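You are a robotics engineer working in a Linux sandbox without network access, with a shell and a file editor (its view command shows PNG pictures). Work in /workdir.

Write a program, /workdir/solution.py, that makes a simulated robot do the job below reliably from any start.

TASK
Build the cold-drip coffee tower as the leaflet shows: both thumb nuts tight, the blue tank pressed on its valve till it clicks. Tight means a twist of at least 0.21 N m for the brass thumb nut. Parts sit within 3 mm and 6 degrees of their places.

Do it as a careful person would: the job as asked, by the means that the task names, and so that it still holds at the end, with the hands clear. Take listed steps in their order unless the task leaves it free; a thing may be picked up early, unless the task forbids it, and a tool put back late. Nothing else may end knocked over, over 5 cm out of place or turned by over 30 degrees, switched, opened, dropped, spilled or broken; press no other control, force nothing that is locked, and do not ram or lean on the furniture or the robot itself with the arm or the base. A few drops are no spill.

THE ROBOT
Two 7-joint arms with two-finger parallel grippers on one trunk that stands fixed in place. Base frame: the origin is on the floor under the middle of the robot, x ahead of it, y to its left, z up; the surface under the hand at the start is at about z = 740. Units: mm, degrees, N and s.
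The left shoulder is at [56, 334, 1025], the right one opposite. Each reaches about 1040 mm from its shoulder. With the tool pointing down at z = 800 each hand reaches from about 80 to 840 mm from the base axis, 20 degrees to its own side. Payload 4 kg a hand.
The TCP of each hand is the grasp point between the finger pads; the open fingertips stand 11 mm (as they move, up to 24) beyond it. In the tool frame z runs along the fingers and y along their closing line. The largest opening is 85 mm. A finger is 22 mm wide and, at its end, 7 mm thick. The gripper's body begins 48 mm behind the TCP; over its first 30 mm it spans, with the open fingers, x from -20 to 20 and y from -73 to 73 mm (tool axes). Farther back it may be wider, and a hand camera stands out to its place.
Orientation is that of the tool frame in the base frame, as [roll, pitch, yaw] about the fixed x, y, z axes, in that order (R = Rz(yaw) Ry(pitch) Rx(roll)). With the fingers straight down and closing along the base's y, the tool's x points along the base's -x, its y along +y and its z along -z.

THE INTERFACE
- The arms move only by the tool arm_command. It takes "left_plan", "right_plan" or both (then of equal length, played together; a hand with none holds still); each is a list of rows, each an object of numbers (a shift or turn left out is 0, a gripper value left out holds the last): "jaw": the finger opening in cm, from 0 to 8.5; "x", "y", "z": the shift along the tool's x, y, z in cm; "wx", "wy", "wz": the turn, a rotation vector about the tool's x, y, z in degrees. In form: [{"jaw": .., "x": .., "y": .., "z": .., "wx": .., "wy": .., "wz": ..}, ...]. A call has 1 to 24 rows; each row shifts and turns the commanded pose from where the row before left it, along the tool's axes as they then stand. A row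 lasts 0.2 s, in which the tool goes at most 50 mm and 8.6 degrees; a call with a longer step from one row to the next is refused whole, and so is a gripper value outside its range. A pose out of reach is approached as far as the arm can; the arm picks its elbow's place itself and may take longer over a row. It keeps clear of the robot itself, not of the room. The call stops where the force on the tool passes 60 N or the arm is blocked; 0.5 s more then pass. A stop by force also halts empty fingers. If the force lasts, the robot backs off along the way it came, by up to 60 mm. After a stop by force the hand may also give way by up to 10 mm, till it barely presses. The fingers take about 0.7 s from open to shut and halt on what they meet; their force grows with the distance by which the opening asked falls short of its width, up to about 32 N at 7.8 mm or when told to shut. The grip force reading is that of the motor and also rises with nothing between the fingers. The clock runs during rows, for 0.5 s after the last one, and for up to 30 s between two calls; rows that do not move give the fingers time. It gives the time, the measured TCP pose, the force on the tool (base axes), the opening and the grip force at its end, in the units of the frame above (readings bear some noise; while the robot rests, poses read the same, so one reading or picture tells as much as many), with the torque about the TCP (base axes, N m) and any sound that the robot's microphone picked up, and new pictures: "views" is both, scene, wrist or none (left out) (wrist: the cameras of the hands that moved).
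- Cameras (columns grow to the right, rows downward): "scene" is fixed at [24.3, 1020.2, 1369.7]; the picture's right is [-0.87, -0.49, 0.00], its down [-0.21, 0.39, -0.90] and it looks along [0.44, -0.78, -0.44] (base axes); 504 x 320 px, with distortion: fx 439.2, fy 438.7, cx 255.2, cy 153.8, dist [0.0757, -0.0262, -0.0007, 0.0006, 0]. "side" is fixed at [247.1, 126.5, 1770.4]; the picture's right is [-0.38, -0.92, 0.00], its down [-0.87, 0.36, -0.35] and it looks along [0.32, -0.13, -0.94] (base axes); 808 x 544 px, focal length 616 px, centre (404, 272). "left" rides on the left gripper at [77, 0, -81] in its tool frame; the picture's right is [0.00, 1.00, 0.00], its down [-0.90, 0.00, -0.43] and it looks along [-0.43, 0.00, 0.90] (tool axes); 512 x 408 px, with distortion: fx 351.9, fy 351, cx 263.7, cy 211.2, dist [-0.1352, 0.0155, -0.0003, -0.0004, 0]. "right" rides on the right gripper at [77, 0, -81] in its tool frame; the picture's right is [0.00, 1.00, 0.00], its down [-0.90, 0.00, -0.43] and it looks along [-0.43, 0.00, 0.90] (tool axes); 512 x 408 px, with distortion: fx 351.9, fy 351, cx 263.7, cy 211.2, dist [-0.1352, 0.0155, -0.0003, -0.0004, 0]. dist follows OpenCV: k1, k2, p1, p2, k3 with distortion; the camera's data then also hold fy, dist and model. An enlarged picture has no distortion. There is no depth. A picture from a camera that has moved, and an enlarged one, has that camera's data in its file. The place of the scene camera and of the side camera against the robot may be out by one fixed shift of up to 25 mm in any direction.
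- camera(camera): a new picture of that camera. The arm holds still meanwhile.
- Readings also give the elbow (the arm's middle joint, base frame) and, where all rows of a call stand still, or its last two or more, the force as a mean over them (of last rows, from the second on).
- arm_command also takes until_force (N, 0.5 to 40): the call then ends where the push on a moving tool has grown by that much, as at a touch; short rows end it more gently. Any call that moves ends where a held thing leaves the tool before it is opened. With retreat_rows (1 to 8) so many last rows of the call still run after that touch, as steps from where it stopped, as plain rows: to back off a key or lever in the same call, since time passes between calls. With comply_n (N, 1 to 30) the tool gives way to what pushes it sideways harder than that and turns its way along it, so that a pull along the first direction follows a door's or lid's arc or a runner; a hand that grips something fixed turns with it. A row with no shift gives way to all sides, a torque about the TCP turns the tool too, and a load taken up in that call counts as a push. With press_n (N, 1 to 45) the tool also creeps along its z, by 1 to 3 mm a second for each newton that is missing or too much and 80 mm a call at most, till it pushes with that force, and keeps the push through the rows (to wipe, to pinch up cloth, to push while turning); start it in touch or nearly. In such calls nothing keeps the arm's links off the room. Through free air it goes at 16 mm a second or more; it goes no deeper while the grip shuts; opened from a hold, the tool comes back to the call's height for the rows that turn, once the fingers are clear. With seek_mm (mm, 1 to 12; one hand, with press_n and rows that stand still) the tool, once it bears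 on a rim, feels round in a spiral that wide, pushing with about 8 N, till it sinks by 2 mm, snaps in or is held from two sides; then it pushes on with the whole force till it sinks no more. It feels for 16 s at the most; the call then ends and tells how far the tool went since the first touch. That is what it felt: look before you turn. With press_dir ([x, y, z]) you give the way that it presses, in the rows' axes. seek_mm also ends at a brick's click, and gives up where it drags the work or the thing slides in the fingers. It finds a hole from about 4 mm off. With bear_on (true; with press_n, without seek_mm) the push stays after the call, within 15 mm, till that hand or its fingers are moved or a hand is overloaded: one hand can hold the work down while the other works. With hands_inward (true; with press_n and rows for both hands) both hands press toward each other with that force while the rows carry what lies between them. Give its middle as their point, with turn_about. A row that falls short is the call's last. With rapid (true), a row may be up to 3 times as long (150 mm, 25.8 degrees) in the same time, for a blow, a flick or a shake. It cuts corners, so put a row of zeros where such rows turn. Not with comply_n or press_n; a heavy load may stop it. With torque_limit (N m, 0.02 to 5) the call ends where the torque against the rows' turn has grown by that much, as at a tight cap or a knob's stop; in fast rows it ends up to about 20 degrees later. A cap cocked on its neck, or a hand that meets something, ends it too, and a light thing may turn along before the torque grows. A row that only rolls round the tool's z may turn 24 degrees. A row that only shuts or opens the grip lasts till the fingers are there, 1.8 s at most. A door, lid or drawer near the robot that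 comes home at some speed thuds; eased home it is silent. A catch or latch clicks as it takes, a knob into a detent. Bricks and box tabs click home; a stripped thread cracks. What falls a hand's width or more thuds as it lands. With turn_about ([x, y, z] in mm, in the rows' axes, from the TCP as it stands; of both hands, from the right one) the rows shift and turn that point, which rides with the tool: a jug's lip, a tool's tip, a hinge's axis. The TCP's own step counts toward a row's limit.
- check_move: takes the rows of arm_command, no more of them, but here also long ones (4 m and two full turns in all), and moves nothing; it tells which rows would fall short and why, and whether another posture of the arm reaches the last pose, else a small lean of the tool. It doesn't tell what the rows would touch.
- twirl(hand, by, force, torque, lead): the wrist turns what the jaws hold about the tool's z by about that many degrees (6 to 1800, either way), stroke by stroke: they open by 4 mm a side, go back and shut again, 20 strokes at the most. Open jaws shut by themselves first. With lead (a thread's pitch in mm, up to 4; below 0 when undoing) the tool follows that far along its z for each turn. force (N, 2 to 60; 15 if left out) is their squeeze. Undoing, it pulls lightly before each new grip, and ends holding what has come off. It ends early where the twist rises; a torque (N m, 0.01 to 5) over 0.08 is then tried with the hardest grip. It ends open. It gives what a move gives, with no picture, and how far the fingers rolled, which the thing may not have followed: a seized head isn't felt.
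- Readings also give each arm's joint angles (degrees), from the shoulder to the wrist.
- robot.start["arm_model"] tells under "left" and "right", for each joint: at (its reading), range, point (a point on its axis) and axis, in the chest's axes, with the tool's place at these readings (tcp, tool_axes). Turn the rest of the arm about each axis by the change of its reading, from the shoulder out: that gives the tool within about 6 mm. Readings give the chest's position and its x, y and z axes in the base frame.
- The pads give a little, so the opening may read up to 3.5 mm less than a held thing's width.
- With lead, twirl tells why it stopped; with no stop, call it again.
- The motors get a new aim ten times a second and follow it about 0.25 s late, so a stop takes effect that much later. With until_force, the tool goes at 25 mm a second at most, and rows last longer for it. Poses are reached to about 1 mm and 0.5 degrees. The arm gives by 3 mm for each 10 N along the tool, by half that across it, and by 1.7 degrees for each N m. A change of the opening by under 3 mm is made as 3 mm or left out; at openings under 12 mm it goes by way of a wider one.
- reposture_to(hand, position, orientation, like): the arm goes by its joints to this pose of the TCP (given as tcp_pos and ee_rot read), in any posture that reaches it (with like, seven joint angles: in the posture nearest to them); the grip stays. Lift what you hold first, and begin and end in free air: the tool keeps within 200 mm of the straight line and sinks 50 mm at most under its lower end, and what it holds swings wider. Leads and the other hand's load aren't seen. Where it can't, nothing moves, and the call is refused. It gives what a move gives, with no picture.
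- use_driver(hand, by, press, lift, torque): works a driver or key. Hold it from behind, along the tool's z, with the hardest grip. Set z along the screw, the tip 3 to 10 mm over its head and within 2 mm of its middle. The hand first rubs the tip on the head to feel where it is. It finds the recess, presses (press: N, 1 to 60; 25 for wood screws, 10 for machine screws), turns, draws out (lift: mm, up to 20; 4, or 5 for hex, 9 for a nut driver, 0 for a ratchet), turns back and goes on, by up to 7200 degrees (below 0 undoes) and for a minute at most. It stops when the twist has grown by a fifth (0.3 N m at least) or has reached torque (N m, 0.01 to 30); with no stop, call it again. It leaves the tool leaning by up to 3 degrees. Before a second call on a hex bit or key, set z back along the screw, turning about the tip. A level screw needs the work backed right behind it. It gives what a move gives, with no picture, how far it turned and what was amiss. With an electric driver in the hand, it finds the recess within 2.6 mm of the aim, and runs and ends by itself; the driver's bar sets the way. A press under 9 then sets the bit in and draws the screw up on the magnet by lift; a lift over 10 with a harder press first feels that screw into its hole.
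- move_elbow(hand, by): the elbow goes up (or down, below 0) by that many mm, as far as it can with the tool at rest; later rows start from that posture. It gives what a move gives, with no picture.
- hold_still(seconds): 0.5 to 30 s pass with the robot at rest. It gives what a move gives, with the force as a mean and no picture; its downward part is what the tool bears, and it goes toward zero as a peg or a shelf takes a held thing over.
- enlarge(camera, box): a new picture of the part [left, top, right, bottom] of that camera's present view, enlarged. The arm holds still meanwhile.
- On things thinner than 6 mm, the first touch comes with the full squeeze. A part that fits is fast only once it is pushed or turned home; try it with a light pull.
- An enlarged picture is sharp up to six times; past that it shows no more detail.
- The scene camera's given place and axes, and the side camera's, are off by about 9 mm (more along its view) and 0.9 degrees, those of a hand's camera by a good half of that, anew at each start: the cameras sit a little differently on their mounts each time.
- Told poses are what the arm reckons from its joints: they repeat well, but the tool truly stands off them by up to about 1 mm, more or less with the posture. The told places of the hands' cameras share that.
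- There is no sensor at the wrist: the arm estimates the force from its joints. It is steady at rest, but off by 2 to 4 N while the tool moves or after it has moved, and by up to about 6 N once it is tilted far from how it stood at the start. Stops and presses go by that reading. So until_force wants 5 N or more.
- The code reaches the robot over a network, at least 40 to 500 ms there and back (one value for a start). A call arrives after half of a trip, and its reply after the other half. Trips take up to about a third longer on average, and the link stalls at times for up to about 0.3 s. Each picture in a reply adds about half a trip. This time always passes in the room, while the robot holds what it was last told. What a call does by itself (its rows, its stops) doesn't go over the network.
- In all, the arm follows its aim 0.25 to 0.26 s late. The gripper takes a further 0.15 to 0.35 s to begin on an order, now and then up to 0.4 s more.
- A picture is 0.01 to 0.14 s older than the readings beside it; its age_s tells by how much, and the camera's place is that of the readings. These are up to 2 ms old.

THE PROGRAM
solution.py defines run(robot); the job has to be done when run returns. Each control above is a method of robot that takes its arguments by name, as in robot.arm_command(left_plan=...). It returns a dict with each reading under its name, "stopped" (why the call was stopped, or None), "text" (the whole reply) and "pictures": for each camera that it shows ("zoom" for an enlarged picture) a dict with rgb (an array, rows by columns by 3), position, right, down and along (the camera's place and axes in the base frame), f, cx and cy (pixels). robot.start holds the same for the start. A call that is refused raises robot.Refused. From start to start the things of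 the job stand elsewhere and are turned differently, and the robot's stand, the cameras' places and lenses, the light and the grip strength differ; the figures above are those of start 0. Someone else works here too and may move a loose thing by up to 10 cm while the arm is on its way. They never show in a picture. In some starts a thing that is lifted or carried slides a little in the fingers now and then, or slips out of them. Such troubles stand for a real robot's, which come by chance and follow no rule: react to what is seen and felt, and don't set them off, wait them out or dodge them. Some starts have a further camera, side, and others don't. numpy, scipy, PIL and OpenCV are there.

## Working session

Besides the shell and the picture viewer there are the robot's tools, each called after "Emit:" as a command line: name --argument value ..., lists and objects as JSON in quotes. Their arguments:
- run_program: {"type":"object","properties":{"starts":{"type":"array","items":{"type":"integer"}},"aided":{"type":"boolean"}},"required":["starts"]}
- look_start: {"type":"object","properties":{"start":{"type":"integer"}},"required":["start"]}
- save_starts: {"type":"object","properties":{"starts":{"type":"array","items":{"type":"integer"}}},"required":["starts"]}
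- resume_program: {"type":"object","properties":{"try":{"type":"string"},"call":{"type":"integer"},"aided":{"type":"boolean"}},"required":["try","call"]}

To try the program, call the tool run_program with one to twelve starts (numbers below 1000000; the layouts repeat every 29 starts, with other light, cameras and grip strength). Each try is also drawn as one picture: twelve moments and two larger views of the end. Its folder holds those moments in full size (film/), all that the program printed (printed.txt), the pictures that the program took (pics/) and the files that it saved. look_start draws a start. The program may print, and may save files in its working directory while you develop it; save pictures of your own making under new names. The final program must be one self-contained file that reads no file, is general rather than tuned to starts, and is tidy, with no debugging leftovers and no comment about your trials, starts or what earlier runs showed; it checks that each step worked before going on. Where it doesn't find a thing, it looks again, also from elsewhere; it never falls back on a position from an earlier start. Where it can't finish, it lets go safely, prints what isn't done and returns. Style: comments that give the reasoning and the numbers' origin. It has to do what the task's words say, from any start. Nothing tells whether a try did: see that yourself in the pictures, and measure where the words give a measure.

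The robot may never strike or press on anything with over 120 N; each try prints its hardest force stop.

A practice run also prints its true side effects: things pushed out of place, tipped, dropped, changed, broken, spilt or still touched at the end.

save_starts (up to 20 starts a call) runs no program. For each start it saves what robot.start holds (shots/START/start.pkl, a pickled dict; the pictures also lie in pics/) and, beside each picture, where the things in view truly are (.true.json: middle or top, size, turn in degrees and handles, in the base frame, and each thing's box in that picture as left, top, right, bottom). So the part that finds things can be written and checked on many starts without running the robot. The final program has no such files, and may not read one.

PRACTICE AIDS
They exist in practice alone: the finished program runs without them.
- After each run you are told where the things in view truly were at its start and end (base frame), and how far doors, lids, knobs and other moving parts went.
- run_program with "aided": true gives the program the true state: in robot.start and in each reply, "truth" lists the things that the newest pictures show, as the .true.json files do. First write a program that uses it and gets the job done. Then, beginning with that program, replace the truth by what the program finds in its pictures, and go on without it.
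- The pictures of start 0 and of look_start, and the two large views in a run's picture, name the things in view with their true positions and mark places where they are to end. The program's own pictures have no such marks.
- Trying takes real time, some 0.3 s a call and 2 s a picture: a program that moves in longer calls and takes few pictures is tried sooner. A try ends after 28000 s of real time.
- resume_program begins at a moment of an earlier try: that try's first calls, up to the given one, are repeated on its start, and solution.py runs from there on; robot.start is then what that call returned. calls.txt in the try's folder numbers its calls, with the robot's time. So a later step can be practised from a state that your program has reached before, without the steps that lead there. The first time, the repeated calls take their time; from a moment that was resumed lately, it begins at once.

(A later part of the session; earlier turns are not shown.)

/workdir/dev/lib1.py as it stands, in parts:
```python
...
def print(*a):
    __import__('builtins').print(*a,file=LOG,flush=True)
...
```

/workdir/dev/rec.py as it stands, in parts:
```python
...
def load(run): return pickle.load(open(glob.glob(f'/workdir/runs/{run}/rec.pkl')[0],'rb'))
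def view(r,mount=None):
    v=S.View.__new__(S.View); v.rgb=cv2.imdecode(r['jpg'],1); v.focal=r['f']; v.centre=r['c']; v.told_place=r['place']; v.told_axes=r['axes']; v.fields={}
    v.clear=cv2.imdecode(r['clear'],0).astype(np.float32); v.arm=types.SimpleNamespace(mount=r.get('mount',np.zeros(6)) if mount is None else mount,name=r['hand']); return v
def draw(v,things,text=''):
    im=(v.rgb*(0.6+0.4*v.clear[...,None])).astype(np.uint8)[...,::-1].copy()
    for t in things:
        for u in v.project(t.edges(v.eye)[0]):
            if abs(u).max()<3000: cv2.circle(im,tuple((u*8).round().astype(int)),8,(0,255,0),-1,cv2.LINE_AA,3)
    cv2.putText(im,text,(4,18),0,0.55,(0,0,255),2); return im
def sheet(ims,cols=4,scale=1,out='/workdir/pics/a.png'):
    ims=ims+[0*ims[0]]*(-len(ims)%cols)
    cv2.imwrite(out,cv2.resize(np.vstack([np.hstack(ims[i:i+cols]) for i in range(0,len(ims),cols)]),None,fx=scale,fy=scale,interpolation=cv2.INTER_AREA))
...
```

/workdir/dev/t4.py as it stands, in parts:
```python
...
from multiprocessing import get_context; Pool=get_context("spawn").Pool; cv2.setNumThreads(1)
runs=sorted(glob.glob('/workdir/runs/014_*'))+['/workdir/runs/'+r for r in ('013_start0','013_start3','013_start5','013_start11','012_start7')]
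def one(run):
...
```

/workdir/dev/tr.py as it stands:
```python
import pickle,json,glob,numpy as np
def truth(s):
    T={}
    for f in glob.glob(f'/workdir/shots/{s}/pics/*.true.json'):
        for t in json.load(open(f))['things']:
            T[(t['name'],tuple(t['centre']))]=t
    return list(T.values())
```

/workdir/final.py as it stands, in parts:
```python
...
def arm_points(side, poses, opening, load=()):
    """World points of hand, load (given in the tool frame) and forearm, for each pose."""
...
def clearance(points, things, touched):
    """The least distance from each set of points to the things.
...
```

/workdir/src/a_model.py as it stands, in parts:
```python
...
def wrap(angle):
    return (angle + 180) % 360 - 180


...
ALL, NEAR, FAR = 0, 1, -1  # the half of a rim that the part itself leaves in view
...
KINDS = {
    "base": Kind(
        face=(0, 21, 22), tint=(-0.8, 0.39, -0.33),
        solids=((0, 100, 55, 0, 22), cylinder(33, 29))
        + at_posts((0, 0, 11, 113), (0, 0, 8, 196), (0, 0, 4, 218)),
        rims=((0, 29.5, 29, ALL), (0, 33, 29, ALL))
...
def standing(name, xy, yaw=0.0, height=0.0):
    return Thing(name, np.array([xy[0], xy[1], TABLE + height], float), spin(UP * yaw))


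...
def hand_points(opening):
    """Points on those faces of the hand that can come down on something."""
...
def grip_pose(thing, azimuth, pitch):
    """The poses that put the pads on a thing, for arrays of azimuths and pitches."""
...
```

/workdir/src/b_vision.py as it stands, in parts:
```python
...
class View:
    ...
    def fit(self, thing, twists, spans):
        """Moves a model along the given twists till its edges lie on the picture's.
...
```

```bash
cd /workdir/dev && cat > t8.py <<'E'
from sim import *
b=S.standing('base',(600,0),90)
az=np.arange(-45,46,7.5)
print('   ',az)
for op in (82,76):
  for p in (0,5,12,20,28,36,44,52,60):
    P=S.grip_pose(b,az,p+0*az); pts=S.arm_points(1,P,op); print(op,p,S.clearance(pts,[b],(b,)).round(0), 'lowest body',(pts[0,S.hand_points(op)[:,2].argsort()[:len(S.hand_points(op))//2],2].min()-740).round())
E
python3 t8.py; grep -n "F \[" ../runs/009_start9/*.txt | head -5; ls ../runs/009_start9; cat e6.py
```

```text
    [-45.  -37.5 -30.  -22.5 -15.   -7.5   0.    7.5  15.   22.5  30.   37.5  45. ]
82 0 [ -5.   1.   7.   2.  -7.  -6. -10.  -6.  -7.   2.   7.   1.  -5.] lowest body 146.0
82 5 [-4.  1.  2. -6. -9. -9. -8. -9. -9. -6.  2.  1. -4.] lowest body 143.0
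82 12 [-0. -3. -5. -4. -8. -9. -5. -9. -8. -4. -5. -3. -0.] lowest body 138.0
82 20 [-4. -1. -5. -7. -5. -8. -9. -8. -5. -7. -5. -1. -4.] lowest body 129.0
82 28 [-7. -1. -5. -9. -9. -6. -6. -6. -9. -9. -5. -1. -7.] lowest body 119.0
82 36 [ -7.  -2.  -6.  -7.  -8. -10.  -1. -10.  -8.  -7.  -6.  -2.  -7.] lowest body 107.0
82 44 [-1.  0. -9. -7. -9. -3.  4. -3. -9. -7. -9.  0. -1.] lowest body 93.0
82 52 [ 4. -2. -8. -8. -6.  2.  5.  2. -6. -8. -8. -2.  4.] lowest body 75.0
82 60 [ 2. -4. -8. -8. -2.  4.  5.  4. -2. -8. -8. -4.  2.] lowest body 55.0
76 0 [-5.  1.  7.  2. -7. -5. -8. -5. -7.  2.  7.  1. -5.] lowest body 146.0
76 5 [-4.  1.  2. -5. -9. -7. -7. -7. -9. -5.  2.  1. -4.] lowest body 143.0
76 12 [-0. -3. -5. -4. -8. -7. -8. -7. -8. -4. -5. -3. -0.] lowest body 138.0
76 20 [-4. -1. -6. -8. -6. -7. -8. -7. -6. -8. -6. -1. -4.] lowest body 129.0
76 28 [-5. -1. -6. -9. -8. -7. -6. -7. -8. -9. -6. -1. -5.] lowest body 119.0
76 36 [-5. -2. -5. -6. -9. -8. -1. -8. -9. -6. -5. -2. -5.] lowest body 107.0
76 44 [-1.  0. -8. -9. -8. -4.  5. -4. -8. -9. -8.  0. -1.] lowest body 93.0
76 52 [  6.  -3. -10.  -7.  -7.   2.   8.   2.  -7.  -7. -10.  -3.   6.] lowest body 75.0
76 60 [ 5. -5. -8. -9. -1.  6.  8.  6. -1. -9. -8. -5.  5.] lowest body 55.0
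../runs/009_start9/log.txt:2:right go [ 428.8 -300.5 1000. ] err [-0.1  0.2  0.5] [ 0.18 -0.21 -0.17] F [0.4, -0.8, -0.7] t 12.7 w 70.5 [3.8, 11.2, -0.6, 102.7, 0.0, 65.8, -98.7] []
../runs/009_start9/log.txt:3:right go [ 428.8 -300.5 1000. ] err [0.1 0.4 0.6] [ 0.1   0.17 -0.07] F [0.7, -0.4, 1.6] t 15.8 w 70.5 [-3.0, 11.8, -8.8, 102.2, 1.8, 66.3, -35.8] []
../runs/009_start9/log.txt:4:right go [ 617.  -44. 1000.] err [ 0.3 -0.9  3.5] [0.35 0.07 0.  ] F [0.0, -0.2, 0.0] t 22.4 w 78.4 [20.1, 49.3, -21.1, 40.7, 15.5, 91.8, 34.3] []
../runs/009_start9/log.txt:5:right go [617. -44. 900.] err [0.2 0.8 2.1] [0.45 0.04 0.  ] F [1.3, -0.5, 1.2] t 27.9 w 78.4 [17.9, 51.9, -22.2, 55.1, 17.3, 75.4, 31.6] []
../runs/009_start9/log.txt:8:right jaw 0 -> 65.3 33.9 F [0.6, -0.4, 2.6] [616.8, -44.1, 780.3] t 41.5 []
calls.txt
film
film.png
log.txt
out.pkl
pics
printed.txt
solution.py
def run(robot):
    b=B(robot); h='right'
    b.go('left',[330,420,1100],-90,q=1)
    r=b.call('reposture_to',hand='right',position=[400,-400,1000],orientation=[180,0,60],like=[0,20,-15,85,0,75,45]); b.cmd[h]=b.pose(h)
    def rep(r): print('  ',b.sound(r),r['right_tcp_pos'],r['right_ee_rot'],r['right_contact_force'],r['right_moment'],r['right_width'],r['time'])
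    pic=robot.start['pictures']['scene']; a=pic['along'].copy(); a[2]=0; a/=np.linalg.norm(a)
    S=pic['position']+a*560; S[2]=900; vaz=np.degrees(np.arctan2(a[1],a[0])); print(S,vaz)
    S[2]=1000
    for az in (vaz-180+25,vaz-90):
        b.go(h,S,az,0,jaw=70); b.zoom('scene',S+[0,0,110],125,'hand')
    b.go(h,[450,-300,1000],60,0,q=1)
    t=b.T['base']; C=np.array(t['centre'][:2]); az=t['yaw']+58
    b.go(h,[*C,1000],az,0,jaw=78); b.go(h,[*C,900],step=20,until_force=8); b.zoom('side',[*C,930],130,'hand')
    rep(b.go(h,[*C,790],step=10,until_force=8,q=1)); b.zoom('side',[*C,930],130,'hand')
    settle(b,h,[*C,740+23+17.2],az,0); b.jaw(h,0)
    for k in range(1,5):
        rep(b.go(h,[C[0]-7*k,C[1]-17*k,781.5],az+8.5*k,step=5,ang=3,q=1)); show(b,'base')
    b.zoom('scene',[*C,880],130,'hand')
    b.jaw(h,78); rep(b.go(h,b.cmd[h][0]+[0,0,220],step=20,q=1)); show(b,'base')
    b.save()
```

```bash
cd /workdir/dev && cat > t9.py <<'E'
from rec import *
from dataclasses import replace
B=S.KINDS['base']; ap=S.at_posts; ALL=0
ims=[]; data=[]
for run in ('013_start0','013_start11','012_start7','012_start11','011_start7'):
    for r in load(run)['fits']:
        if r['name']=='base' and 'look_at' in r['who']: data.append((run,r))
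def test(kind,tag):
    S.KINDS['posts']=kind; print(tag)
    for run,r in data:
        v=view(r); t=r['truth'][0]; out=[]
        for d in ((0,0,0),(3,-2,1.5),(-3,3,-1.5)):
            f,m=v.fit(S.standing('posts',np.array(t['centre'][:2])+d[:2],t['yaw']+d[2]),S.SLIDE_TURN,[5,5,2.5]); out.append(np.r_[(f.place-t['centre'])[:2],S.wrap(2*(f.yaw-t['yaw']))/2,m])
        print('  ',run,r['n'],out[0],'spread',np.ptp(out,axis=0)[:3],'old',(r['found'][0]-t['centre'])[:2],round(r['match'],2))
        if tag=='A': ims.append(draw(v,[f],run))
test(replace(B,rims=ap((8,195,ALL),(3,218,ALL)),walls=ap((8,130,195),(4,196,217)),lines=B.lines[:0]+(((0,0,0),(0.1,0,0)),)),'A')
sheet(ims[:6],3,1.2)
E
python3 t9.py
```

```text
A
   013_start0 130 [ 1.38 -1.25 -0.19  1.54] spread [1.62 0.13 1.37] old [ 0.92 -1.25] 1.16
   013_start0 253 [ 0.75 -1.25  0.13  1.19] spread [1.5  0.   1.25] old [ 0.67 -6.88] 0.63
   013_start11 128 [-0.    1.75 -2.01  1.63] spread [6.13 0.75 5.07] old [2.23 1.3 ] 1.17
   013_start11 249 [ 1.25 -1.   -0.69  1.52] spread [0.   0.   0.06] old [ 1.23 -1.08] 0.69
```

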